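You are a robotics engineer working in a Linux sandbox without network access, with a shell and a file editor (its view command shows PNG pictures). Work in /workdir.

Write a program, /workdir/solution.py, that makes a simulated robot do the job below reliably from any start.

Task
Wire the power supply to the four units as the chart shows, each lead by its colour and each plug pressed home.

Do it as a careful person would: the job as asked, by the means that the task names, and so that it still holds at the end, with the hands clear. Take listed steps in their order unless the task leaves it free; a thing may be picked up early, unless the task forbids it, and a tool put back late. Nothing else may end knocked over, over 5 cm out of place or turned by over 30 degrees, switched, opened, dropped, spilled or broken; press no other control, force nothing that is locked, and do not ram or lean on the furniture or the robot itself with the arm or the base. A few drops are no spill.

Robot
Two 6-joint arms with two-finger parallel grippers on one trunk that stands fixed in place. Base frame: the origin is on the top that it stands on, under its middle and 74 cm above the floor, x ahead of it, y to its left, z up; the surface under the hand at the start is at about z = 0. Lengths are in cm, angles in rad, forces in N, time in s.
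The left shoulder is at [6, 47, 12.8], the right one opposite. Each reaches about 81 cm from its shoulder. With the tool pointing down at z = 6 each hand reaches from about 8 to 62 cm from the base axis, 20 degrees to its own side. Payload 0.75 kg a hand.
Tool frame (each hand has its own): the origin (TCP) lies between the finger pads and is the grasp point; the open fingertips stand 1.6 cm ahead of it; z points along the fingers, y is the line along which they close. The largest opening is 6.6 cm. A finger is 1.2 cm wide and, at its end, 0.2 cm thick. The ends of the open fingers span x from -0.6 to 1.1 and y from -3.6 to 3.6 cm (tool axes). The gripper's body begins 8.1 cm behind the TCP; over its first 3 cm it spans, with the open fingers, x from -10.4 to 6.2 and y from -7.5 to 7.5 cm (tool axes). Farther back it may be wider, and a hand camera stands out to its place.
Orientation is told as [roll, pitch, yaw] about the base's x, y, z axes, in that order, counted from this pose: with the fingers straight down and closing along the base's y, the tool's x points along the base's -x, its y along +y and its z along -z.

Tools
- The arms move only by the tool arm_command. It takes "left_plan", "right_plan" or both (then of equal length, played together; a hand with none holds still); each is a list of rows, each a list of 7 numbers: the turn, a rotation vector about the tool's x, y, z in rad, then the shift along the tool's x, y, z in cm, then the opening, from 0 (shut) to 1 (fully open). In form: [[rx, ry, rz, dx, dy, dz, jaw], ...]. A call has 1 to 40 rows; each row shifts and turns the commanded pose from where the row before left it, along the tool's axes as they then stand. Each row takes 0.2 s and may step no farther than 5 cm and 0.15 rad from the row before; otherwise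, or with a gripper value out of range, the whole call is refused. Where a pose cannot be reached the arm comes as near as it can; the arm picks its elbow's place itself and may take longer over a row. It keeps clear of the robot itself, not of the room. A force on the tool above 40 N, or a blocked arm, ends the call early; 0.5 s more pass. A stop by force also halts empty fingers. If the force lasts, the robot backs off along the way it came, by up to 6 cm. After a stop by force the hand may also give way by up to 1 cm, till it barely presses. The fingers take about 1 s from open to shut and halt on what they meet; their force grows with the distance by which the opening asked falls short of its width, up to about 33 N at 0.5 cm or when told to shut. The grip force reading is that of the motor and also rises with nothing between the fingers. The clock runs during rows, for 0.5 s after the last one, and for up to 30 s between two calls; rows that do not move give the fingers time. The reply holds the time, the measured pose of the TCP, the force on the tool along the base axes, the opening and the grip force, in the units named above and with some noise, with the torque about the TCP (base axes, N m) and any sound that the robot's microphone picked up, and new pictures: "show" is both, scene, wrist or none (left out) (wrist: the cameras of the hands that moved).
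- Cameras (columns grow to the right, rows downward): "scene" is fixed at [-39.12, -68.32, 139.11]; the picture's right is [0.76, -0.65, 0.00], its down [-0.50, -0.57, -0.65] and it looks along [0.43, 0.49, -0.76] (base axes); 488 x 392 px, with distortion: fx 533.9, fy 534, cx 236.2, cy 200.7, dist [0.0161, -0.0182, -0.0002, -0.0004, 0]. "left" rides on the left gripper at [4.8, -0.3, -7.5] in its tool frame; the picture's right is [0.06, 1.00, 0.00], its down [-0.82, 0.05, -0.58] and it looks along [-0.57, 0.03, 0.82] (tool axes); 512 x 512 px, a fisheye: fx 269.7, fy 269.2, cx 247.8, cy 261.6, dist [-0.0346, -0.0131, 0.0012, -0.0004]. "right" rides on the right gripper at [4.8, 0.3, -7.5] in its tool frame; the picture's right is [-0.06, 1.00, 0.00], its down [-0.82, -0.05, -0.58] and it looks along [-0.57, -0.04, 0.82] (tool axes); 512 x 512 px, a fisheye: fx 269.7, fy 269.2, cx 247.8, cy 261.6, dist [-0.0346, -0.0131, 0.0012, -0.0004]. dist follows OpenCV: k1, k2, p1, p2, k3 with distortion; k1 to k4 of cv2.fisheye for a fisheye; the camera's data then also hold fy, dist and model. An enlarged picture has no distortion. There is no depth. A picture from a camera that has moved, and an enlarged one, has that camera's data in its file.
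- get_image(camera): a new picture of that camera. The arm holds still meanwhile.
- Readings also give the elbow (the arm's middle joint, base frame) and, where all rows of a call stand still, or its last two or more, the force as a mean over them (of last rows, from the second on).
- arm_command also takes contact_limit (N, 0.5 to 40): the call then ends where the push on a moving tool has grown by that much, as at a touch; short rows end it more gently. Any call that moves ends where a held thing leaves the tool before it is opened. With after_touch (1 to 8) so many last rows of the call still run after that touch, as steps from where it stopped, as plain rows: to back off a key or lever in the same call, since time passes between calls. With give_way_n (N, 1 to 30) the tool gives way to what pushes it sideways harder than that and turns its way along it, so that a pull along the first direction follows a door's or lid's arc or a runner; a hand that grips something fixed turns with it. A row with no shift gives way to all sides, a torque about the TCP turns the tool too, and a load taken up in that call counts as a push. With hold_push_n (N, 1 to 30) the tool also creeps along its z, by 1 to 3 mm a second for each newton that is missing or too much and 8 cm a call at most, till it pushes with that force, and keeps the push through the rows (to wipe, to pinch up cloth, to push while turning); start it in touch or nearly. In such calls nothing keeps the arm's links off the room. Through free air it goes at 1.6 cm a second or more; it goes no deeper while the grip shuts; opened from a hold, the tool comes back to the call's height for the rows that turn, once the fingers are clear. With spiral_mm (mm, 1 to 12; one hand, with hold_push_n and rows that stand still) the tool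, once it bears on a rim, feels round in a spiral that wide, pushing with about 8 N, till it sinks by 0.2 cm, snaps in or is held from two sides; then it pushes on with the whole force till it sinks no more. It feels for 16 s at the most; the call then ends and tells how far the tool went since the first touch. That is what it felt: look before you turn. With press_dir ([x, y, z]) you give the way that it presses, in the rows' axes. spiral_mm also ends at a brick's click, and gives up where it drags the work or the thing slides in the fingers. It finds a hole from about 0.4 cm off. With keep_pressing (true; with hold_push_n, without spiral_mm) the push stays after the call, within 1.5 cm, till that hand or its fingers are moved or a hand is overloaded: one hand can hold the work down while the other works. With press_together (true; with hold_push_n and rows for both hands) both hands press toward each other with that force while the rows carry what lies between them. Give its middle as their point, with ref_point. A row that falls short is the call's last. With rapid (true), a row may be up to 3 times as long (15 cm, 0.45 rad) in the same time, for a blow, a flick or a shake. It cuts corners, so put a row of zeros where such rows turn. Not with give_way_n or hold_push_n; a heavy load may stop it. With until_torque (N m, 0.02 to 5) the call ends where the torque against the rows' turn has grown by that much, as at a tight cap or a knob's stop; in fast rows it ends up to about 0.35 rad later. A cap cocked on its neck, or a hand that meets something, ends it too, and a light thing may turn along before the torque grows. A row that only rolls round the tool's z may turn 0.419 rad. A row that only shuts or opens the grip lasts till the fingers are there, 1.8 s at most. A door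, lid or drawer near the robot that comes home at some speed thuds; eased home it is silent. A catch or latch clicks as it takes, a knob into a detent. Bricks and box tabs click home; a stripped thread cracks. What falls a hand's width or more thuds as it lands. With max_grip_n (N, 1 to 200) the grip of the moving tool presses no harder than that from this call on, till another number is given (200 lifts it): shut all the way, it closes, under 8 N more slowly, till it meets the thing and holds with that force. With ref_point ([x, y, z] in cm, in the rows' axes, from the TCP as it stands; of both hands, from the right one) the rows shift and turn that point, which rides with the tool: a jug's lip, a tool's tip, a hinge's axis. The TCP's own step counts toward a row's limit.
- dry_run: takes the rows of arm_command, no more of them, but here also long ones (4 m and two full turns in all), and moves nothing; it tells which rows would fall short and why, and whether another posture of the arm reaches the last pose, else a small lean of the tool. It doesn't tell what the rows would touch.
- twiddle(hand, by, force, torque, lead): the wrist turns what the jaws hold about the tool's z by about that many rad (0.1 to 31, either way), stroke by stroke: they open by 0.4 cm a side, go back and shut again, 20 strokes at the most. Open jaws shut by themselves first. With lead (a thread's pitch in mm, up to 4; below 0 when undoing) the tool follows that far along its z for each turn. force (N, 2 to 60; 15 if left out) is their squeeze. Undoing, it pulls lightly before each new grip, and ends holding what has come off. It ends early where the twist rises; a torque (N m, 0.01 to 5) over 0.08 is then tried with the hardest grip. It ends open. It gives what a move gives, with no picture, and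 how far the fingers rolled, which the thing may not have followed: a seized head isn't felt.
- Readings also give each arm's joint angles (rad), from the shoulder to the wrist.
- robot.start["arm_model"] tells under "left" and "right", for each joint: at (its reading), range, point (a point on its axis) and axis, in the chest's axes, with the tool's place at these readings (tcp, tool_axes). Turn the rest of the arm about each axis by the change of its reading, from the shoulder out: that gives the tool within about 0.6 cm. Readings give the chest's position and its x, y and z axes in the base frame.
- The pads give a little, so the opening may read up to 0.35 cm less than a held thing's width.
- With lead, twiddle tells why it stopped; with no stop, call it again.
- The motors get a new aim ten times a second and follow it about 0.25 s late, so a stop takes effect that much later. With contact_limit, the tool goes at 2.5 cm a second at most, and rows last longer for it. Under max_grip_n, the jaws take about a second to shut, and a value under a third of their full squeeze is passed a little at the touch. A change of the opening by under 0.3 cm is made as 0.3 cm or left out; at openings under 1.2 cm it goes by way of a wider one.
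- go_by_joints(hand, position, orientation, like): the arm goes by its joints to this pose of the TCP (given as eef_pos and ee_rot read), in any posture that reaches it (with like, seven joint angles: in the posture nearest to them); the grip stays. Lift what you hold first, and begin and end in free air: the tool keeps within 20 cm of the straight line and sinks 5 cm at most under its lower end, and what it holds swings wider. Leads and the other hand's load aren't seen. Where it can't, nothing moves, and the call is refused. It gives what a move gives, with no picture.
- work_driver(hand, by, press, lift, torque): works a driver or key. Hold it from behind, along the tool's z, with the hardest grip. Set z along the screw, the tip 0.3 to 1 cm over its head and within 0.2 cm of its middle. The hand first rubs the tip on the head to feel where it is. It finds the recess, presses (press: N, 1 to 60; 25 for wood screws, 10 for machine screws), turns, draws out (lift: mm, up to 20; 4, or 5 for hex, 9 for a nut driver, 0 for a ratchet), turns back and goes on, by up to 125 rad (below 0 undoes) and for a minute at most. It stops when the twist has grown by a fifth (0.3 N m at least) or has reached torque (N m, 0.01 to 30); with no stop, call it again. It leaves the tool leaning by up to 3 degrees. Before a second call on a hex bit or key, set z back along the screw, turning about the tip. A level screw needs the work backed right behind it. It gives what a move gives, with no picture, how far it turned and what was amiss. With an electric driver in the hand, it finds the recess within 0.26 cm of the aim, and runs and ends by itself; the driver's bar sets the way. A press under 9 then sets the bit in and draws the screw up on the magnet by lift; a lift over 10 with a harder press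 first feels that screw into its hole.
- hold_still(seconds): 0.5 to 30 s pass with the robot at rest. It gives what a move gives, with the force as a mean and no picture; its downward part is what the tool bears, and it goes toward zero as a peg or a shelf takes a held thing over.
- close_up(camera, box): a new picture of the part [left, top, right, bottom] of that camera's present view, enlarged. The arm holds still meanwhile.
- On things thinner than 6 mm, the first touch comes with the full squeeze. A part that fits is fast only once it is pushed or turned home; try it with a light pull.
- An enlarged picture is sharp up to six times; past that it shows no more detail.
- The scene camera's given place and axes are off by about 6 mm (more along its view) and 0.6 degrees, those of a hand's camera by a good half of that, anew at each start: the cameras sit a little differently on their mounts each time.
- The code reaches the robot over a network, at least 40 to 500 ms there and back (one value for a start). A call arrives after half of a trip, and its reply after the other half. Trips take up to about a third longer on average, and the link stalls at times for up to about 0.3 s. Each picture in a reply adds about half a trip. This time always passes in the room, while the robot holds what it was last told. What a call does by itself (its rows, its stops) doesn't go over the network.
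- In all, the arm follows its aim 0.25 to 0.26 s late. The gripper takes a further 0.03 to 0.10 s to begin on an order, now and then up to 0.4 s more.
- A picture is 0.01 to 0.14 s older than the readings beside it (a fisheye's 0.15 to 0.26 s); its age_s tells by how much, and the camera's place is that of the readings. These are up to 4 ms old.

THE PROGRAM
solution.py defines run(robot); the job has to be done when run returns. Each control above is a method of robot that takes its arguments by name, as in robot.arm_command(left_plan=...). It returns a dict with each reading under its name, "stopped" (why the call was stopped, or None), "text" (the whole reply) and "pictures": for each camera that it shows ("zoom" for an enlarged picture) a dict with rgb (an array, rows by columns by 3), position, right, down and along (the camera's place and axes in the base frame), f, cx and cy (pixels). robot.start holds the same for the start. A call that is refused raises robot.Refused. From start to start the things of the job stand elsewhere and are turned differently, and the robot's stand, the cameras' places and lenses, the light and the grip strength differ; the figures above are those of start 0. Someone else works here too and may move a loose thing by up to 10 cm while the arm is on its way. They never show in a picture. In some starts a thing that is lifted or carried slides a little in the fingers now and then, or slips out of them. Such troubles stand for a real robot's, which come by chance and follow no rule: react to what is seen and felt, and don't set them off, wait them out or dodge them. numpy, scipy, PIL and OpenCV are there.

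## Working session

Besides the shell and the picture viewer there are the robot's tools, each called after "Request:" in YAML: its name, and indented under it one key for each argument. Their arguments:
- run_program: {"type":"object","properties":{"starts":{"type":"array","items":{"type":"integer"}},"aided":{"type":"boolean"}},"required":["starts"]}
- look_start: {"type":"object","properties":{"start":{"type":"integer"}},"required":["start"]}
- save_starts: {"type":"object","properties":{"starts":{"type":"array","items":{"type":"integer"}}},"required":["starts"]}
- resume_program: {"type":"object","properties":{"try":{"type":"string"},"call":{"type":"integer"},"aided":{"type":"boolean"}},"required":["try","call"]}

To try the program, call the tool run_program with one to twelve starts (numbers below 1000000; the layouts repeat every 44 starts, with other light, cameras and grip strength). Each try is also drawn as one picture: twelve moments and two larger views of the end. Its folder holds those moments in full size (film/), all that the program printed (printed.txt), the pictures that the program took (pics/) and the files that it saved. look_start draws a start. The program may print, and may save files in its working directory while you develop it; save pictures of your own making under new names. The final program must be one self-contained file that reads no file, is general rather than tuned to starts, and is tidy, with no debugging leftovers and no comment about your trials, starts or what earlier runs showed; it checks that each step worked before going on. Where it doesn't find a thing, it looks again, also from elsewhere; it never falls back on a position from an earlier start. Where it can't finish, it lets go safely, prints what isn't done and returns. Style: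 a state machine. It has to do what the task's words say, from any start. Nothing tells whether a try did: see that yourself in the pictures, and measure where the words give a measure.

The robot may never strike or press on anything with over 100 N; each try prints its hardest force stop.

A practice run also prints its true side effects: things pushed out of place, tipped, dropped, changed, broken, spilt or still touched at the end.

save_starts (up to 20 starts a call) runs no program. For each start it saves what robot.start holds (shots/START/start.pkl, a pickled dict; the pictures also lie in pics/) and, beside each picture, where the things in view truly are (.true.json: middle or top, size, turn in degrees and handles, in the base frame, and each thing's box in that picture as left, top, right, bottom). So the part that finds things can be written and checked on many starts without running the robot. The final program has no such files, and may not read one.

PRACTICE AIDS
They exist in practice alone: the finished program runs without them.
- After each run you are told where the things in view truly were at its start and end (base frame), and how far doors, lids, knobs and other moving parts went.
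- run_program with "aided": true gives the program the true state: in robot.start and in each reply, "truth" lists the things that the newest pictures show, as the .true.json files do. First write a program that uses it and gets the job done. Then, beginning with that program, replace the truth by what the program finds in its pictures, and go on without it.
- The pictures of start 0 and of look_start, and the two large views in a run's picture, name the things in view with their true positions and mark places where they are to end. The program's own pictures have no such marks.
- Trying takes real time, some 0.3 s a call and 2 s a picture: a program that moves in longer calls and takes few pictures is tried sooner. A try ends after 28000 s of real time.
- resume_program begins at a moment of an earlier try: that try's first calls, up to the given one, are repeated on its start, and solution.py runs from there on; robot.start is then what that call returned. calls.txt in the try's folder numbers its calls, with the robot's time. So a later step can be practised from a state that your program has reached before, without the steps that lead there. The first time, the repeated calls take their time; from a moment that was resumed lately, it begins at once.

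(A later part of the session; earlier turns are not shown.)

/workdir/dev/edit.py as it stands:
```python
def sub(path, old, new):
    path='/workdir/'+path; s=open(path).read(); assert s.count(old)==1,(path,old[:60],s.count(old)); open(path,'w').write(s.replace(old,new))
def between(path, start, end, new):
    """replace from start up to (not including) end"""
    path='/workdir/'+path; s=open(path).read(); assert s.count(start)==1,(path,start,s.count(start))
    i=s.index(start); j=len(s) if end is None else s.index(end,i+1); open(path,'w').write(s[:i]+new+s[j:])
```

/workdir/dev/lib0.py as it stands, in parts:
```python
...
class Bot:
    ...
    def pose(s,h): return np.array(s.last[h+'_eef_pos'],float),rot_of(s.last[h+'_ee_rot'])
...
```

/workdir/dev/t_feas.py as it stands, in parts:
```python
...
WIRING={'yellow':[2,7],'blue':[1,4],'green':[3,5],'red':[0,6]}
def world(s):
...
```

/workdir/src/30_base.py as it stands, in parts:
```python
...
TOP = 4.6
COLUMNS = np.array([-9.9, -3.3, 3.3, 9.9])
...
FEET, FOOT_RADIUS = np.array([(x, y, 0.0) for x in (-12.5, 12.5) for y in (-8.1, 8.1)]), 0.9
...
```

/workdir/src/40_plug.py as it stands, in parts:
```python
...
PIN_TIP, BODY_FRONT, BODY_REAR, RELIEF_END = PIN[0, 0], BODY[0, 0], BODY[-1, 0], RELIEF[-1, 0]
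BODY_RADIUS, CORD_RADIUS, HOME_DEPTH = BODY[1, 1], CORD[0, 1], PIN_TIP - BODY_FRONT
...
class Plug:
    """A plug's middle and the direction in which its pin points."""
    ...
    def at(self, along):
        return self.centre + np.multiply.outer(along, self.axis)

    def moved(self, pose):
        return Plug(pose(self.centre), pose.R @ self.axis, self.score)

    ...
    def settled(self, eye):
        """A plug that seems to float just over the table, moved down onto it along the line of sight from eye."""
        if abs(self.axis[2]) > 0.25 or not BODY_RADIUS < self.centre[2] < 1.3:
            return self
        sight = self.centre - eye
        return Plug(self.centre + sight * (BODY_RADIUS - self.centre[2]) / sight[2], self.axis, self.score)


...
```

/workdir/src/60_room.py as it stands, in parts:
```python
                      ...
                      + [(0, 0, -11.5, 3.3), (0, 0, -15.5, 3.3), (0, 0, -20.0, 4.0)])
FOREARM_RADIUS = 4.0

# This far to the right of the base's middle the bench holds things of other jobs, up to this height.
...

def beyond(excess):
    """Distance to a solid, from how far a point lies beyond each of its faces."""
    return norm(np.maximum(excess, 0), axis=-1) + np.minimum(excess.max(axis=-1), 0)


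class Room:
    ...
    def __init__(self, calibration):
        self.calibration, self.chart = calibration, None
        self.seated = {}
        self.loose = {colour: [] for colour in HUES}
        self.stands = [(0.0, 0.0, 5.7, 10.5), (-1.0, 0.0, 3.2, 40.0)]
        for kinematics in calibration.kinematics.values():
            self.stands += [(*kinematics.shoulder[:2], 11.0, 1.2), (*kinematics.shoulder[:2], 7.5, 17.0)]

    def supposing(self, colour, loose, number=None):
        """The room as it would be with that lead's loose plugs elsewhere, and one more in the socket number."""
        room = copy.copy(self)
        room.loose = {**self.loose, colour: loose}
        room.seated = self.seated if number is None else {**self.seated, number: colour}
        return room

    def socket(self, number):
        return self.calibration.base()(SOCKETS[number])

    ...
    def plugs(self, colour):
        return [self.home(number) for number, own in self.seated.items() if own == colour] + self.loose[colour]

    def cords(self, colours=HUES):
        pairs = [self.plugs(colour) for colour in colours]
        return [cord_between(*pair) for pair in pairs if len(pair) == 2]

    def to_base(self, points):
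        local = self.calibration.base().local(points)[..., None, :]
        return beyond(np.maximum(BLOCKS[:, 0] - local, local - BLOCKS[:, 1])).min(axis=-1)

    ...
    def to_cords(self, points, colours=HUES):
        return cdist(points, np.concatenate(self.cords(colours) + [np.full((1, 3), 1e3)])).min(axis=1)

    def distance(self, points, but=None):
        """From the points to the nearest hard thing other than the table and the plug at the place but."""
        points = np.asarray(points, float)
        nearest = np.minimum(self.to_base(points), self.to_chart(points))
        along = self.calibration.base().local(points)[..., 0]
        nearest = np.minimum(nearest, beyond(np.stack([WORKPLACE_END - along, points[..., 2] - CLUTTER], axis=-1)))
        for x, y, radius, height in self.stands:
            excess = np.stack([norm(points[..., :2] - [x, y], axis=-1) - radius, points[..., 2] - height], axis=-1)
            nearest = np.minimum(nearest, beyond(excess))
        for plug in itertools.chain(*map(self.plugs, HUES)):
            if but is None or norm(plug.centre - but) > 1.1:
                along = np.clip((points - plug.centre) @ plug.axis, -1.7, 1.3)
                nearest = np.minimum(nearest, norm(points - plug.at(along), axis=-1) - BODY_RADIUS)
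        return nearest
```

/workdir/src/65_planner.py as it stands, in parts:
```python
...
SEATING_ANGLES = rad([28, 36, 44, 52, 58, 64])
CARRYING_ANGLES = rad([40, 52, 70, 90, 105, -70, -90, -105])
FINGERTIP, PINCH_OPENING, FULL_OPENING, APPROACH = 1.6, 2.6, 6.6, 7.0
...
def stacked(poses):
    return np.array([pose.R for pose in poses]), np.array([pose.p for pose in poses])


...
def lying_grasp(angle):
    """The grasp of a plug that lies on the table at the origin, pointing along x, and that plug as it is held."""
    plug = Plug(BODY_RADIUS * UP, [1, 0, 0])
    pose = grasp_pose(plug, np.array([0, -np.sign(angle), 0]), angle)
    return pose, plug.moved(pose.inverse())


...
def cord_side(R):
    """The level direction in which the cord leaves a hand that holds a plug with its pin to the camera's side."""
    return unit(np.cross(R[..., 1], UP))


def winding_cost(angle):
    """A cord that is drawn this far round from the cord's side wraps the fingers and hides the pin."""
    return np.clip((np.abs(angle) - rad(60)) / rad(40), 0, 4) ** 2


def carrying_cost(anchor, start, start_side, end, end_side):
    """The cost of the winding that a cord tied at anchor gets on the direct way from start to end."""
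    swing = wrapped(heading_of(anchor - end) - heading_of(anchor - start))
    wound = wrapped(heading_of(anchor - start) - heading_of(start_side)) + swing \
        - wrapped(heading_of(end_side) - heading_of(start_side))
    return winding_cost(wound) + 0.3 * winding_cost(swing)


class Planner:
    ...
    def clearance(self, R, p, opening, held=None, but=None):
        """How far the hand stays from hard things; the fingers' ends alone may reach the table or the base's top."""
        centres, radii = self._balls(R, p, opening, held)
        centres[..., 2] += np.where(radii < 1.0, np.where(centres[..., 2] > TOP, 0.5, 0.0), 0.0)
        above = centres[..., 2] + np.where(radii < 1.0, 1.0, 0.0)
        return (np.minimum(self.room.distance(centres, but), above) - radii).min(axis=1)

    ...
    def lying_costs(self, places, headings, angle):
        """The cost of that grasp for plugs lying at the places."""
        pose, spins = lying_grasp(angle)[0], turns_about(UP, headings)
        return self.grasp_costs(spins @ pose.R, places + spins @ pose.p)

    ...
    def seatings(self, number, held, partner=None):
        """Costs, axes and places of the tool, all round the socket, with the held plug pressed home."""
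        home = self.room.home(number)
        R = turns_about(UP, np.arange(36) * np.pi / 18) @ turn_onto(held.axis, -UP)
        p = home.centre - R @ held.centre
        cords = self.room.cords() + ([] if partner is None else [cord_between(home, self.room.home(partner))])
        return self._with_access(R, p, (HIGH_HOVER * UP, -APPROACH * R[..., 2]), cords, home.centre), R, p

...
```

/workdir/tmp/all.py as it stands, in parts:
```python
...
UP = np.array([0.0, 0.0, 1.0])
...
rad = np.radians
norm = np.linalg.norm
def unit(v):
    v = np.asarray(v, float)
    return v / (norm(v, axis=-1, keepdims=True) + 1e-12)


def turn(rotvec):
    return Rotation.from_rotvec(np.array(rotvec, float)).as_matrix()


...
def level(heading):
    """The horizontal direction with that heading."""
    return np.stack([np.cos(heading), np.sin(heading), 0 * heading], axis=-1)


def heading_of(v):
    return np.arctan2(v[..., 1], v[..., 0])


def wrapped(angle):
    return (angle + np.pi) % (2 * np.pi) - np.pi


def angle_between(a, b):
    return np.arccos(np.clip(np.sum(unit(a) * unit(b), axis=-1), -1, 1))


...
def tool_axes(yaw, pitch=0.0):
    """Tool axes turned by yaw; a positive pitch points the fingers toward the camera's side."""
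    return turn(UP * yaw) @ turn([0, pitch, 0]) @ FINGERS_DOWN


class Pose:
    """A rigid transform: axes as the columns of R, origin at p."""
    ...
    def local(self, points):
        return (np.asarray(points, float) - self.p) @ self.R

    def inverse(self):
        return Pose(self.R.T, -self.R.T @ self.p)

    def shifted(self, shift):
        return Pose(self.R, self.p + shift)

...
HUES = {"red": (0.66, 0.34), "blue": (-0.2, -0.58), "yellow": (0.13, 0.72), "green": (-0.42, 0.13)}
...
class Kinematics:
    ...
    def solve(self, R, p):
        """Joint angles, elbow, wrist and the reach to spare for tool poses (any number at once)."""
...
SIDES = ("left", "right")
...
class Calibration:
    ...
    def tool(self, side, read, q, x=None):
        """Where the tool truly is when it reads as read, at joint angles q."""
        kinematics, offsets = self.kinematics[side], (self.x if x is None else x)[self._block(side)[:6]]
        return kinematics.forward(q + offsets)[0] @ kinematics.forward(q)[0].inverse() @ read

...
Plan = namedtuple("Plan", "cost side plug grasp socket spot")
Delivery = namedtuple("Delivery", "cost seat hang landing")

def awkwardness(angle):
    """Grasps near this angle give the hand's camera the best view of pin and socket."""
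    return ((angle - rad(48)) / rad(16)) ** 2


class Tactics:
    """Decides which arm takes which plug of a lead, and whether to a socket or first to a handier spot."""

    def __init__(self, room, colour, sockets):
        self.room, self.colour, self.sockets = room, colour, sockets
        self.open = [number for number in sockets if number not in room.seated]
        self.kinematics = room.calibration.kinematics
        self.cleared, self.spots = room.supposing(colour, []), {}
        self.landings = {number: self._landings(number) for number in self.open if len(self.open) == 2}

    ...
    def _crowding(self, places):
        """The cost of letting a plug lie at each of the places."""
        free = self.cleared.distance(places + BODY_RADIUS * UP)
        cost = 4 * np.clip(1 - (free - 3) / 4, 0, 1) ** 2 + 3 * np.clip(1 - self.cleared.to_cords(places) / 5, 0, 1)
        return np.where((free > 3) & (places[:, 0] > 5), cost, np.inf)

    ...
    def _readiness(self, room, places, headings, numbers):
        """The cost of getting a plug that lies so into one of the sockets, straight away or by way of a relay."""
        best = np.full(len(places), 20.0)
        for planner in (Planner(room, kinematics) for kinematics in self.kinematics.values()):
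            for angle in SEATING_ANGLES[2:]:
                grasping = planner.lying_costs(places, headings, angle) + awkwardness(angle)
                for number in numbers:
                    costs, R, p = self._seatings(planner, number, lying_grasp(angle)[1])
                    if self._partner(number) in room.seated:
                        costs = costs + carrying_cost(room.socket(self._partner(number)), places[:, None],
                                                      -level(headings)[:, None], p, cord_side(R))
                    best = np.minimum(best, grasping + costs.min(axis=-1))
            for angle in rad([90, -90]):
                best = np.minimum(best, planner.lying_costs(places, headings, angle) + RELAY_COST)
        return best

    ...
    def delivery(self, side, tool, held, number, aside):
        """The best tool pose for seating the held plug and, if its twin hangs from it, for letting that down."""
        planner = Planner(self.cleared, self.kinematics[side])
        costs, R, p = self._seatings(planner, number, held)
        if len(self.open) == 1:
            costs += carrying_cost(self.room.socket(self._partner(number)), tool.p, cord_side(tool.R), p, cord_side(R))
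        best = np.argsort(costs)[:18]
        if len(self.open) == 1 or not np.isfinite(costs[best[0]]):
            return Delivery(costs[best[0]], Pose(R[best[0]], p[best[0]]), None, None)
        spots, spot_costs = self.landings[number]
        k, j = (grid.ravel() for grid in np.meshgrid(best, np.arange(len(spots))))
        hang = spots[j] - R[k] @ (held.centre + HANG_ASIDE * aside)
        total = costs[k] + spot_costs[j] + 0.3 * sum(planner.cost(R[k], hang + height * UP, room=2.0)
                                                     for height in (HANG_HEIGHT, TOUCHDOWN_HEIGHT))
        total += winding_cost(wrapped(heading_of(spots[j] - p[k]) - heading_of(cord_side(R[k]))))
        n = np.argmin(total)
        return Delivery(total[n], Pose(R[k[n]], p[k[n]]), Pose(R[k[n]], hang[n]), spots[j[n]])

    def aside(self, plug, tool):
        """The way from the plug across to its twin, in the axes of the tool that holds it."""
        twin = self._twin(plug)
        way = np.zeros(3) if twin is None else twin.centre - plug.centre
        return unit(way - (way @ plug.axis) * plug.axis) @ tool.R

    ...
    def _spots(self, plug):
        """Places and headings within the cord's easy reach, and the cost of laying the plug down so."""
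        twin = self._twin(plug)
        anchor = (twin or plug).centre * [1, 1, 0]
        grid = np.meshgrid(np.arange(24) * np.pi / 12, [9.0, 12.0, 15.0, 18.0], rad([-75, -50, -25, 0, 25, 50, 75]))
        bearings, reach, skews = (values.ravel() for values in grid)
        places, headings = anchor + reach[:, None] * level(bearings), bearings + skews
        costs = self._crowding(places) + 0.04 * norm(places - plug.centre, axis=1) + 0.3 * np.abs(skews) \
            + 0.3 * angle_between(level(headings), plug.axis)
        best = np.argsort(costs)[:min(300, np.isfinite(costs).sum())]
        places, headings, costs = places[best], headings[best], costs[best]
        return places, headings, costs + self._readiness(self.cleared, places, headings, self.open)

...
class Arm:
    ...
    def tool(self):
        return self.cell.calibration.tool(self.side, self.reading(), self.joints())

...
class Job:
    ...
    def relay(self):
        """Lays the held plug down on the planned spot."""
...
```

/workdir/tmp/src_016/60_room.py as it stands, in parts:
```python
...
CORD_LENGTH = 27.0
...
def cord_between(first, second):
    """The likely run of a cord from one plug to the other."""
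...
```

View /workdir/tmp/m.png

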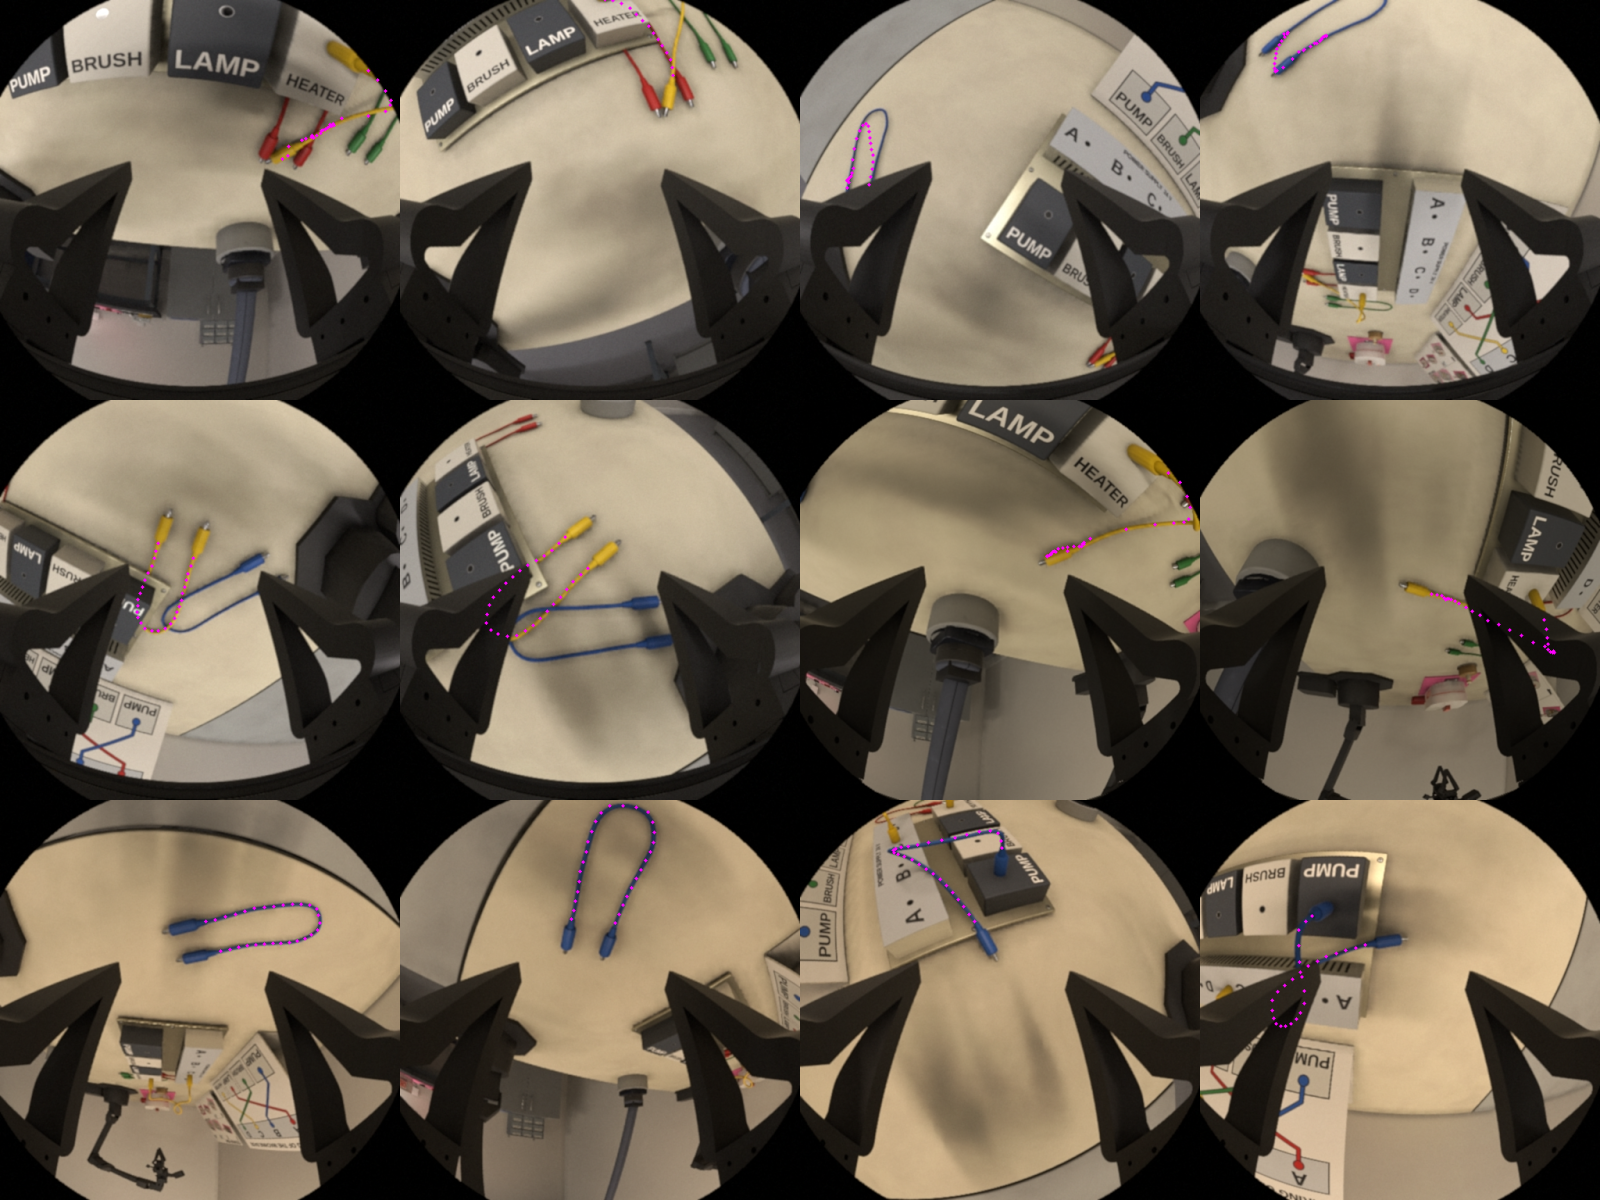

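```bash
cd /workdir && cp -r src tmp/src_v019 && cat > src/67_tactics.py <<'E'


# ---------------------------------------------------------------- planning for a lead

# A plug that is held this high and leans makes its cord fall to the lower side; the twin hangs free, this far aside.
HANG_HEIGHT, HANG_ASIDE, HANG_LEANS = 31.0, 7.0, rad([55, 30])
RELAY_COST, FOOT_LIFT, UNIT_OPENING, UNIT_GRIP_DEPTH = 7.0, 1.8, 6.2, 1.2
Plan = namedtuple("Plan", "cost side plug grasp socket spot lift", defaults=(None, None, None))
Delivery = namedtuple("Delivery", "cost seat touchdown twin", defaults=(None, None))
Lift = namedtuple("Lift", "cost side grip tilt")


def awkwardness(angle):
    """Grasps near this angle give the hand's camera the best view of pin and socket."""
    return ((angle - rad(48)) / rad(16)) ** 2


def hanging_length(lean):
    """From the middle of a plug that leans so far from upright down to the tip of its hanging twin."""
    return CORD_LENGTH + 2 * PIN_TIP + RELIEF_END * np.cos(lean) - 6 * (1 - np.sin(lean / 2))


class Tactics:
    """Decides which arm takes which plug of a lead, and whether to a socket or first to a handier spot."""

    def __init__(self, room, colour, sockets, foot=None):
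        self.room, self.colour, self.sockets, self.foot = room, colour, sockets, foot
        self.open = [number for number in sockets if number not in room.seated]
        self.kinematics = room.calibration.kinematics
        self.cleared, self.spots, self.landings = room.supposing(colour, []), {}, {}

    def _partner(self, number):
        return sum(self.sockets) - number

    def _twin(self, plug):
        return next((other for other in self.room.plugs(self.colour) if other is not plug), None)

    def _crowding(self, places):
        """The cost of letting a plug lie at each of the places."""
        free = self.cleared.distance(places + BODY_RADIUS * UP)
        cost = 4 * np.clip(1 - (free - 3) / 5, 0, 1) ** 2 + 3 * np.clip(1 - self.cleared.to_cords(places) / 5, 0, 1)
        return np.where((free > 3) & self.room.on_bench(places), cost, np.inf)

    def _seatings(self, planner, number, held):
        partner = self._partner(number)
        return planner.seatings(number, held, partner if partner in planner.room.seated else None)

    def _readiness(self, room, places, headings, numbers):
        """The cost of getting a plug that lies so into one of the sockets, straight away or by way of a relay."""
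        best = np.full(len(places), 20.0)
        for planner in (Planner(room, kinematics) for kinematics in self.kinematics.values()):
            for angle in SEATING_ANGLES[2:]:
                grasping = planner.lying_costs(places, headings, angle) + awkwardness(angle)
                for number in numbers:
                    costs, R, p = self._seatings(planner, number, lying_grasp(angle)[1])
                    if self._partner(number) in room.seated:
                        costs = costs + carrying_cost(room.socket(self._partner(number)), places[:, None],
                                                      -level(headings)[:, None], p, cord_side(R))
                    best = np.minimum(best, grasping + costs.min(axis=-1))
            for angle in rad([90, -90]):
                best = np.minimum(best, planner.lying_costs(places, headings, angle) + RELAY_COST)
        return best

    # ------------------------------------------------------------ straight to a socket

    def _landings(self, number):
        """The best places and headings for the twin while the first plug goes into that socket, and their costs.

        They keep the cord stretched, as a slack loop topples and drags the twin along."""
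        bearings, reach = np.tile(np.arange(24) * np.pi / 12, 2), np.repeat([16.5, 19.0], 24)
        places = self.room.socket(number) * [1, 1, 0] + reach[:, None] * level(bearings)
        costs = self._crowding(places) + 0.4 * (reach.max() - reach)
        free = np.isfinite(costs)
        skews = rad([-40, -20, 0, 20, 40])
        ready = self._readiness(self.room.supposing(self.colour, [], number), np.repeat(places[free], 5, axis=0),
                                (bearings[free, None] + skews).ravel(), [self._partner(number)])
        costs[free] += 0.6 * ready.reshape(-1, 5).mean(axis=1)
        best = np.argsort(costs)[:12]
        return places[best], bearings[best], costs[best]

    def _touchdowns(self, planner, held, places, bearings):
        """For each landing, the cost, axes and place of the best tool pose at which the twin meets the table there."""
        skews, leans = (grid.ravel() for grid in np.meshgrid(rad([-70, -35, 0, 35, 70]), HANG_LEANS))
        angle = np.arctan2(held.axis[0], held.axis[2])
        yaws = (bearings[:, None] + skews).ravel()
        R = np.array([tool_axes(yaw, lean - angle) for yaw, lean in zip(yaws, itertools.cycle(leans))])
        p = ((places + PIN_TIP * level(bearings))[:, None] + hanging_length(leans)[:, None] * UP).reshape(-1, 3) \
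            - HANG_ASIDE * level(yaws) - R @ held.centre
        costs = 0.3 * sum(planner.cost(R, at, room=2.0) for at in (p, p * [1, 1, 0] + HANG_HEIGHT * UP))
        costs = costs.reshape(len(places), -1) + 0.6 * skews ** 2 + 0.6 * (leans.max() - leans)
        best = costs.argmin(axis=1) + len(skews) * np.arange(len(places))
        return costs.min(axis=1), R[best], p[best]

    def delivery(self, side, tool, held, number):
        """The best tool pose for seating the held plug and, if its twin hangs from it, for letting that down."""
        planner = Planner(self.cleared, self.kinematics[side])
        costs, R, p = self._seatings(planner, number, held)
        if len(self.open) == 1:
            costs += carrying_cost(self.room.socket(self._partner(number)), tool.p, cord_side(tool.R), p, cord_side(R))
        if len(self.open) == 1 or np.isinf(costs.min()):
            return Delivery(costs.min(), Pose(R[costs.argmin()], p[costs.argmin()]))
        if number not in self.landings:
            self.landings[number] = self._landings(number)
        places, bearings, landing_costs = self.landings[number]
        hanging_costs, hanging_R, hanging_p = self._touchdowns(planner, held, places, bearings)
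        swings = planner.kinematics.solve(R, p)[0][:, None] - planner.kinematics.solve(hanging_R, hanging_p)[0]
        total = costs[:, None] + landing_costs + hanging_costs + 0.1 * np.abs(swings).max(axis=2) ** 3 \
            + winding_cost(wrapped(bearings - heading_of(cord_side(R))[:, None]))
        k, j = np.unravel_index(np.argmin(total), total.shape)
        return Delivery(total[k, j], Pose(R[k], p[k]), Pose(hanging_R[j], hanging_p[j]),
                        Plug(places[j] + BODY_RADIUS * UP, level(bearings[j])))

    def _grasps(self, plugs, angles):
        for side, plug in itertools.product(SIDES, plugs):
            for grasp in Planner(self.room, self.kinematics[side]).grasps(plug, angles):
                yield side, plug, grasp

    def direct_plans(self):
        plans, grasps = [], list(self._grasps(self.room.loose[self.colour], SEATING_ANGLES))
        for (side, plug, grasp), number in itertools.product(grasps, self.open):
            delivery = self.delivery(side, grasp.pose, plug.moved(grasp.pose.inverse()), number)
            plans.append(Plan(grasp.cost + awkwardness(grasp.angle) + delivery.cost, side, plug, grasp, number))
        return [plan for plan in plans if np.isfinite(plan.cost)]

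    # ------------------------------------------------------------ to another spot on the table

    def _spots(self, plug):
        """Places and headings within the cord's easy reach, and the cost of laying the plug down so.

        A cord that runs round a foot is drawn out till it is too short for that."""
        twin = self._twin(plug) or plug
        reaches = [12.0, 15.0, 18.0, 20.0] if self.foot is None else [18.0, 21.0, 24.0]
        grid = np.meshgrid(np.arange(24) * np.pi / 12, reaches, rad([-75, -50, -25, 0, 25, 50, 75]))
        bearings, reach, skews = (values.ravel() for values in grid)
        places, headings = twin.at(RELIEF_END) * [1, 1, 0] + reach[:, None] * level(bearings), bearings + skews
        costs = self._crowding(places) + 0.04 * norm(places - plug.centre, axis=1) + 0.5 * np.abs(skews) \
            + 0.3 * angle_between(level(headings), plug.axis) + 0.15 * np.abs(reach - 18)
        if self.foot is not None:
            detour = norm(twin.at(RELIEF_END) - self.foot) \
                + norm(places + RELIEF_END * level(headings) - self.foot, axis=1) - CORD_LENGTH
            costs += np.where(detour > -2, 1.5 * np.clip(2 - detour, 0, None), np.inf)
        best = np.argsort(costs)[:min(300, np.isfinite(costs).sum())]
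        places, headings, costs = places[best], headings[best], costs[best]
        return places, headings, costs + (self.foot is None) * self._readiness(self.cleared, places, headings, self.open)

    def resting_place(self, side, plug, angle, overhang=0.0):
        """The cost of the best spot for a plug that is grasped at that angle, so far behind it, and the plug there."""
        if plug not in self.spots:
            self.spots[plug] = self._spots(plug)
        places, headings, costs = self.spots[plug]
        planner = Planner(self.cleared, self.kinematics[side])
        costs = costs + planner.lying_costs(places - overhang * level(headings), headings, angle)
        if not np.isfinite(costs).any():
            return np.inf, None
        k = np.argmin(costs)
        return costs[k], Plug(places[k] + BODY_RADIUS * UP, level(headings[k]))

    def relay_plans(self):
        plans = []
        for side, plug, grasp in self._grasps(self.room.loose[self.colour], CARRYING_ANGLES):
            cost, spot = self.resting_place(side, plug, grasp.angle)
            plans += [] if spot is None else [Plan(grasp.cost + cost, side, plug, grasp, spot=spot)]
        return plans

    def tugging_plans(self, plug, run, sure):
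        """Plans for moving the plug by its cord, which runs so from it; sure tells which of these points are."""
        plans = []
        for k in filter(sure.__getitem__, range(1, 10)):
            piece = Plug(run[k], run[k - 1] - run[k + 1])
            for side, _, grasp in self._grasps([piece], CARRYING_ANGLES[1:]):
                cost, spot = self.resting_place(side, plug, grasp.angle, k - RELIEF_END)
                straightened = Plug(piece.at(k - RELIEF_END), piece.axis)
                plans += [] if spot is None else [Plan(grasp.cost + cost + 0.4 * k, side, straightened, grasp, spot=spot)]
        return plans

    # ------------------------------------------------------------ out from behind a foot

    def _lifts(self):
        """Holds on a unit that tilt the foot off the table: a front foot about the rear ones, a rear foot sideways."""
        base = self.room.calibration.base()
        x, y, _ = base.local(self.foot)
        column = np.sign(x) * COLUMNS[-1]
        place, hinge = ([-column, -7.9], [x, -y, 0]) if y < 0 else ([column, -2.1], [-x, y, 0])
        lever = np.array([x, y, 0]) - hinge
        R = turn(np.cross(lever, UP) * FOOT_LIFT / (lever @ lever))
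        tilt = Pose(R, hinge - R @ hinge)
        for side, yaw, pitch in itertools.product(SIDES, rad([90, -90]), rad([-40, -20, 0, 20, 40])):
            R = tool_axes(yaw, pitch)
            grip = Pose(R, np.r_[place, TOP - UNIT_GRIP_DEPTH / 2] - (FINGERTIP - UNIT_GRIP_DEPTH / 2) * R[:, 2])
            poses = stacked([(base @ grip).shifted(height * UP) for height in (2.5, APPROACH)])
            cost = Planner(self.room, self.kinematics[side]).cost(*poses, UNIT_OPENING, self.room.cords()).sum()
            if np.isfinite(cost):
                yield Lift(cost + 2 * pitch ** 2, side, grip, tilt)

    def freeing_plans(self):
        """Plans in which one hand tilts the base while the other draws the lead out."""
        plans, lifts = [], sorted(self._lifts(), key=lambda lift: lift.cost)
        for lift in itertools.chain(*([lift for lift in lifts if lift.side == side][:2] for side in SIDES)):
            room = self.room.supposing(self.colour, self.room.loose[self.colour])
            room.other_arm = arm_bulk(self.kinematics[lift.side], self.room.calibration.base() @ lift.grip)
            plans += [plan._replace(cost=plan.cost + lift.cost, lift=lift)
                      for plan in Tactics(room, self.colour, self.sockets, self.foot).relay_plans()
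                      if plan.side != lift.side]
        return plans
E
python - <<'E'
exec(open('/workdir/dev/edit.py').read())
sub('src/60_room.py','''FOREARM_RADIUS = 4.0
''','''BULK_BALLS = np.array([(0, y, z, r) for ys, z, r in (((-2.5, 2.5), -1.0, 2.0), ((-3.5, 3.5), -5.0, 3.0),
                                                     ((-5.0, 0.0, 5.0), -8.5, 3.2)) for y in ys]
                      + [(4.5, 0, -8.0, 2.0), (-7.5, 0, -12.0, 3.8), (0, 0, -13.5, 4.0), (0, 0, -20.0, 4.5)])
FOREARM_RADIUS = 4.0
''')
sub('src/60_room.py','''def beyond(excess):''','''def arm_bulk(kinematics, pose):
    """A few large balls round the hand and the forearm, as the other arm has to mind them."""
    _, elbow, wrist, _ = kinematics.solve(pose.R, pose.p)
    return np.vstack([np.c_[pose(BULK_BALLS[:, :3]), BULK_BALLS[:, 3]],
                      np.c_[np.linspace(wrist, elbow, 6), np.full(6, FOREARM_RADIUS)]]) + [0, 0, 0, 1.5]


def beyond(excess):''')
sub('src/60_room.py','''        self.seated = {}
''','''        self.seated, self.other_arm = {}, np.zeros((0, 4))
''')
sub('src/60_room.py','''    def to_base(self, points):''','''    def hooking_foot(self, colour):
        """The foot of the base that the cord of this loose lead may run round, under the plate; None if there is none."""
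        if len(self.loose[colour]) == 2:
            run = cord_between(*self.loose[colour])
            for foot in self.calibration.base()(FEET):
                inside = cv2.pointPolygonTest(run[:, None, :2].astype(np.float32), foot[:2].tolist(), True)
                if inside > -1.3 and norm(run[[0, -1]] - foot, axis=1).sum() < CORD_LENGTH - 1 and run[:, 2].min() < 2:
                    return foot
        return None

    def on_bench(self, points):
        """Whether the points lie well inside the bench's edges, which pass behind and beside the left arm's stand."""
        x, y, _ = self.calibration.kinematics["left"].shoulder
        return (points[..., 0] > x - 2) & (points[..., 1] < y + 2)

    def to_base(self, points):''')
sub('src/60_room.py','''        for plug in itertools.chain(*map(self.plugs, HUES)):''','''        for ball in self.other_arm:
            nearest = np.minimum(nearest, norm(points - ball[:3], axis=-1) - ball[3])
        for plug in itertools.chain(*map(self.plugs, HUES)):''')
sub('src/65_planner.py','np.where(centres[..., 2] > TOP, 0.5, 0.0)','np.where(centres[..., 2] > TOP - 0.3, 0.7, 0.0)')
sub('src/40_plug.py','''        """A plug that seems to float just over the table, moved down onto it along the line of sight from eye."""
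        if abs(self.axis[2]) > 0.25 or not BODY_RADIUS < self.centre[2] < 1.3:
            return self
        sight = self.centre - eye
        return Plug(self.centre + sight * (BODY_RADIUS - self.centre[2]) / sight[2], self.axis, self.score)
''','''        """A plug that seems to lie just off the table or the base's top, moved onto it along the line of sight."""
        sight, height = self.centre - eye, self.centre[2] - BODY_RADIUS
        gaps = [gap for gap in (height, height - TOP) if -0.45 < gap < 0.65 and abs(self.axis[2]) < 0.25]
        if not gaps or unit(sight)[2] > -0.3:
            return self
        return Plug(self.centre - sight * gaps[0] / sight[2], self.axis, self.score)
''')
E
cat > dev/t_hook.py <<'E'
exec(open('/workdir/dev/t_feas.py').read().split("if __name__")[0])
for s in map(int,sys.argv[1:]):
    cell=world(s); room=cell.room; B=cell.calibration.base()
    for c in HUES:
        if len(room.loose[c])==2:
            run=cord_between(*room.loose[c]); d=max(cv2.pointPolygonTest(run[:,None,:2].astype(np.float32),f[:2].tolist(),True) for f in B(FEET))
            if d>-2.5: print(s,c,round(d,1))
        f=room.hooking_foot(c)
        if f is not None:
            t0=time.time(); plans=Tactics(room,c,WIRING[c],f).freeing_plans()
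            if not plans: print('    NONE'); continue
            p=min(plans,key=lambda p:p.cost)
            print('   ',len(plans),f'{p.cost:.1f}',p.side,round(np.degrees(p.grasp.angle)),B.local(p.plug.centre),'->',B.local(p.spot.centre),'lift',p.lift.side,p.lift.grip.R[:,2],f'{p.lift.cost:.1f} {time.time()-t0:.1f}s')
E
python dev/t_hook.py $(seq 0 19); cat dev/t_tac.py
```

```text
0 red -2.4
0 yellow 0.7
    28 6.0 left 70 [ -9.9 -15.5   0.6] -> [  3.8  -24.71   0.64] lift right [ 0.    0.34 -0.94] 1.1 2.6s
1 blue 0.0
    24 4.9 left -90 [-15.98 -20.04   0.7 ] -> [ -3.66 -26.44   0.64] lift right [ 0.    0.34 -0.94] 1.1 3.2s
2 red 1.9
    26 4.5 right 90 [ 10.07 -16.06   0.7 ] -> [ 29.71 -28.27   0.64] lift left [ 0.  0. -1.] 0.8 2.7s
3 yellow -2.1
4 yellow -1.8
5 red 0.6
    26 3.8 right 90 [ 13.11 -17.59   0.7 ] -> [ 29.41 -27.66   0.64] lift left [ 0.  0. -1.] 0.8 2.0s
7 yellow -0.5
    18 10.9 left 70 [-10.14 -14.58   0.7 ] -> [  0.57 -23.4    0.64] lift right [ 0.    0.64 -0.77] 3.3 1.7s
8 yellow 1.6
    24 7.6 left -90 [-13.66 -16.16   0.7 ] -> [-33.81  -0.27   0.64] lift right [ 0.  0. -1.] 0.8 1.9s
10 red -0.3
    24 3.6 right 90 [ 16.1 -17.7   0.7] -> [ 26.91 -25.97   0.64] lift left [ 0.  0. -1.] 0.8 2.5s
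13 red 1.1
    8 5.9 right 90 [21.14 -2.1   0.7 ] -> [ 26.92 -16.93   0.64] lift left [-0.    0.34 -0.94] 1.4 2.5s
16 yellow 0.2
    6 6.2 left 52 [-17.41  -1.73   0.6 ] -> [-28.35  10.12   0.64] lift right [-0.    0.34 -0.94] 1.2 2.2s
17 red -0.4
    20 5.0 right -70 [ 12.38 -15.69   0.7 ] -> [ -0.59 -29.23   0.64] lift left [ 0.  0. -1.] 0.8 1.7s
17 yellow -2.0
18 green -1.3
19 red 1.3
    26 4.4 right 90 [  9.13 -19.23   0.7 ] -> [ 24.1  -26.48   0.64] lift left [ 0.  0. -1.] 0.8 2.5s
19 yellow -0.4
    25 4.1 left 90 [ -7.89 -19.74   0.7 ] -> [  0.15 -30.89   0.64] lift right [ 0.    0.34 -0.94] 1.2 2.5s
exec(open('/workdir/dev/t_feas.py').read().split("if __name__")[0])
rng=np.random.default_rng(0)
def desc(p): return f"{p.side[0].upper()} {np.degrees(p.grasp.angle):.0f} c{p.cost:.1f} "+(SOCKET_NAMES[p.socket] if p.socket is not None else f"relay {p.plug.centre[:2].round()}>{p.spot.centre[:2].round()}")
for s in map(int,sys.argv[1:]):
    cell=world(s); room=cell.room; t0=time.time(); print('start',s,cell.calibration.x[24:])
    for c,socks in WIRING.items():
        line=[]
        for k in range(6):
            if all(n in room.seated for n in socks): break
            T=Tactics(room,c,socks); plans=T.direct_plans(); plans+=T.relay_plans() if min([p.cost for p in plans],default=99)>11 else []
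            if not plans: line.append('STUCK'); break
            p=min(plans,key=lambda p:(p.socket is None and p.cost>RELAY_COST,p.cost)); line.append(desc(p)); P=Planner(T.cleared,T.kinematics[p.side])
            held=p.plug.moved(p.grasp.pose.inverse()); up=p.grasp.pose.shifted(4*UP)
            if p.socket is None:
                room.loose[c]=[p.spot if x is p.plug else x for x in room.loose[c]]; continue
            d=T.delivery(p.side,p.grasp.pose,held,p.socket,T.aside(p.plug,p.grasp.pose))
            if d.hang is not None:
                ok=P.route(up,d.hang.shifted(HANG_HEIGHT*UP),1.2,held,heights=(HANG_HEIGHT,)) is not None
                ok2=P.route(d.hang.shifted(TOUCHDOWN_HEIGHT*UP),d.seat.shifted(7.5*UP),1.2,held) is not None
                out=d.landing-room.socket(p.socket); hd=np.arctan2(out[1],out[0])+rng.normal()*.5
                room.loose[c]=[Plug(d.landing+[*rng.normal(size=2)*1.5,.633],level(hd))]; line[-1]+=f' land{d.landing[:2].round()}'+('' if ok and ok2 else f' NOROUTE{ok,ok2}')
            else:
                ok=P.route(up,d.seat.shifted(7.5*UP),1.2,held,anchor=room.home(sum(socks)-p.socket).at(RELIEF_END)) is not None
                room.loose[c]=[]; line[-1]+='' if ok else ' NOROUTE'
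            room.seated[p.socket]=c
        print('  ',c,' | '.join(line))
    print('   %.0f s'%(time.time()-t0))
```

```bash
cd /workdir && grep -h "grip 0" runs/019_*/say.txt | awk '{print $4}' | sort -n | uniq -c | tr '\n' ';'; echo; cat > tmp/a.py <<'E'
import pickle,glob
for f in sorted(glob.glob('/workdir/runs/0[12]*/log.pkl')):
    d=pickle.load(open(f,'rb'))
    if not isinstance(d,tuple): continue
    print(f.split('/')[3],min(min(r.get('left_opening',9),r.get('right_opening',9)) for n,k,r in d[1]), {l for n,k,r in d[1] for l in r['text'].split('\n') if l.startswith('heard')}, [k for k in d[1][-1][2] if not k.startswith(('left','right'))][:12] if '019_start0' in f else '')
E
python tmp/a.py; sed -n '/== pick/,/== choose_lead/p' runs/019_start15/say.txt | head -60 | cut -c1-150
```

```text
      1 0.0;      1 0.53;      1 0.56;      2 0.61;      1 0.62;      1 1.08;      1 1.1;      1 1.12;      2 1.13;      4 1.14;     18 1.15;      2 1.17;
011_start15 1.14 set() 
012_start15 1.17 set() 
013_start15 1.12 set() 
014_start15 0.51 set() 
015_start15 1.14 set() 
016_start15 1.12 set() 
017_start15 0.51 {'heard: snap'} 
018_start15 1.12 {'heard: snap'} 
018_start3 1.15 {'heard: snap'} 
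019_start0 0.0 {'heard: rip, thud', 'heard: snap'} ['stopped', 'text', '4.81 times; it has an f, cx and cy of its own', 'truth', 'pictures']
019_start1 0.53 {'heard: snap'} 
019_start15 1.1 {'heard: snap'} 
019_start2 0.0 {'heard: snap', 'heard: rip, thud, thud'} 
020_start2 0.0 set() 
020_start5 0.0 set() 
[34] == pick yellow t=85 wall=163
[36]   loose [33.54 32.64  0.64] ax[-0.98  0.16 -0.08] s0.97 inhand [0.08 0.13 8.3 ] F -0.3 TRUE [32.9, 32.7, 0.7] y81 t90 [32.2, 28.6, 0.7] y81 t90
[38]   loose [33.57 32.63  0.61] ax[-0.99  0.16 -0.07] s0.97 inhand [ 0.43 -0.4   3.81] F -4.2 TRUE [32.9, 32.7, 0.7] y81 t90 [32.2, 28.6, 0.7] y81 t9
[43]   loose [33.57 32.64  0.49] ax[-0.99  0.16 -0.  ] s0.97 inhand [0.04 0.04 1.82] F -0.9 TRUE [32.9, 32.7, 0.7] y81 t90 [32.2, 28.6, 0.7] y81 t90
[46]   loose [33.55 32.6   0.48] ax[-0.99  0.16 -0.01] s0.97 inhand [-0.15  0.15  1.39] F 2.4 TRUE [32.9, 32.7, 0.7] y81 t90 [32.2, 28.6, 0.7] y81 t90
[47]     grip 0.0 1.14 [34.23 32.36  1.65]
[48]   picked 1.14 [-0.15  0.15  1.39] ax[ 0.8 -0.   0.6] s0.97
[48] == carry yellow t=104 wall=210
[51]   landing [array([16.99,  8.58,  0.  ])]
[51] == insert yellow t=115 wall=261
[52] look left marks 6 tool [31.21  1.9  14.13] resid [-0.04 -0.01  0.1 ]
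[53]   held [-0.11  0.01  1.34] ax[ 0.8 -0.   0.6] s0.97 change 0.17 world [30.36  1.17 13.4 ] ax[ 0.02  0.02 -1.  ] s0.97 tip [0.03 0.39 6.42] TRUE [
[55] look left marks 7 tool [31.19  1.54  9.38] resid [ 0.01 -0.02  0.06]
[56]   held [-0.1   0.01  1.33] ax[ 0.81 -0.    0.59] s0.94 change 0.03 world [30.33  0.82  8.67] ax[ 0.01  0.   -1.  ] s0.94 tip [-0.03  0.    1.74] 
[57]     nudge [ 0.02 -0.   -0.78] tip [ 0.03 -0.1   0.87] F [ 0.2 -1.2  3.3] 1.14
[58]     nudge [-0.02  0.08 -0.35] tip [-0.    0.03  0.31] F [ 2.8 -1.8  3. ] 1.14
[58]    bear 13.0 [31.25  1.56  7.63]
[59]     nudge [-0.02  0.2  -0.89] tip [ 0.02  0.05 -0.14] F [-2.2  0.3  4.7] 1.14
[60]     nudge [-0.05  0.18 -0.89] tip [ 0.02  0.03 -0.33] F [-3.9  2.8 10.1] 1.14
[61]     nudge [-0.04  0.09 -0.4 ] tip [ 0.03  0.04 -0.41] F [ 1.5  0.  13.3] 1.14
[61]   pecked 0.41
[61] == press yellow t=125 wall=303
[61]    bear 23.0 [31.25  1.56  7.63]
[62]     nudge [-0.06  0.21 -0.89] tip [ 0.01  0.03 -0.51] F [-1.2  0.8 18.4] 1.17
[63]     nudge [-0.04  0.16 -0.63] tip [ 0.01  0.04 -0.79] F [ 2.6 -0.4 20. ] 1.17
[64]     nudge [-0.01  0.09 -0.41] tip [ 0.    0.02 -1.  ] F [-8.4  7.1 23.2] 1.17
[64]    bear 27.2 [31.25  1.56  7.63]
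[65]     nudge [-0.02  0.15 -0.54] tip [ 0.    0.01 -1.  ] F [-1.1  2.  26.4] 1.17
[66]     relax [] [31.27  1.55  6.63] [-5.9  4.1  4.4]
[67] look left marks 5 tool [31.26  1.55  6.62] resid [ 0.01 -0.    0.02]
[68]   held [-0.14  0.01  1.32] ax[ 0.77 -0.    0.63] s0.97 change 0.15 world [30.38  0.81  5.95] ax[-0.04 -0.03 -1.  ] s0.97 tip [-0.12 -0.09 -0.94] 
[68] == release yellow t=133 wall=336
[69]     relax [] [31.26  1.54  6.62] [-7.2  7.5  3.9]
[70]     grip 2.6 2.55 [31.26  1.54  6.62]
[71] == inspect yellow t=138 wall=348
[72] look left marks 10 tool [35.56  5.4   9.82] resid [-0.01  0.   -0.07]
[73]   seated HEATER [30.32  0.73  5.95] ax[ 0.07  0.08 -1.  ] s0.97 gap 0.01 dist 16 TRUE [29.9, 0.9, 6.0] y-43 t1 [17.9, 0.6, 0.7] y45 t88
[73] == choose_lead yellow t=138 wall=351
[77] == pick yellow t=146 wall=367
[80]   loose [18.32  0.63  0.64] ax[-0.65  0.75 -0.12] s0.97 inhand [-0.38 -0.14  9.39] F 5.4 TRUE [29.9, 0.9, 6.0] y-43 t1 [17.9, 0.6, 0.7] y45 t88
[82]   loose [18.28  0.69  0.64] ax[-0.65  0.75 -0.14] s0.97 inhand [0.4  0.24 4.28] F 2.7 TRUE [29.9, 0.9, 6.0] y-43 t1 [17.9, 0.6, 0.7] y45 t88
[87]   loose [18.31  0.68  0.62] ax[-0.67  0.74 -0.04] s0.96 inhand [ 0.11 -0.1   1.58] F 5.6 TRUE [29.9, 0.9, 6.0] y-43 t1 [17.9, 0.6, 0.7] y45 t88
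[88]     grip 0.0 1.17 [18.65 -0.15  1.86]
[89]   picked 1.17 [ 0.11 -0.1   1.58] ax[0.85 0.   0.53] s0.96
[89] == carry yellow t=170 wall=416
[90]   landing [array([18.31,  0.59,  0.73])]
[90] == insert yellow t=174 wall=435
[91] look right marks 11 tool [38.91  6.62 14.37] resid [-0.02 -0.03  0.08]
[92]   held [0.12 0.03 1.48] ax[ 0.84 -0.    0.54] s0.97 change 0.16 world [40.08  6.64 13.47] ax[ 0.   -0.01 -1.  ] s0.97 tip [-0.19  0.04  6.64] TRU
[94] look right marks 12 tool [38.94  7.1   9.77] resid [-0.01 -0.06  0.08]
[95]   held [0.13 0.04 1.45] ax[ 0.83 -0.    0.55] s0.97 change 0.01 world [40.09  7.17  8.89] ax[ 0.01  0.01 -1.  ] s0.97 tip [-0.19  0.62  2.02] TRU
[96]     nudge [ 0.14 -0.46 -0.99] tip [0.1  0.15 1.09] F [0.3 5.1 3.5] 1.17
[97]     nudge [-0.08 -0.11 -0.52] tip [ 0.01 -0.03  0.52] F [-2.  -2.2  4.1] 1.17
[98]     nudge [-0.01  0.02 -0.2 ] tip [ 0.   -0.07  0.26] F [-1.  -3.   2.6] 1.17
[98]    bear 13.0 [39.17  6.53  7.76]
[99]     nudge [-0.21 -0.16 -1.23] tip [-0.05 -0.01 -0.19] F [ -3.8 -13.7   6.3] 1.17
[100]     nudge [-0.17 -0.21 -1.23] tip [-0.05  0.01 -0.4 ] F [ 2.9  9.1 12.7] 1.17
[100]   pecked 0.40
[100] == press yellow t=185 wall=502
[100]    bear 23.0 [39.17  6.53  7.76]
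```

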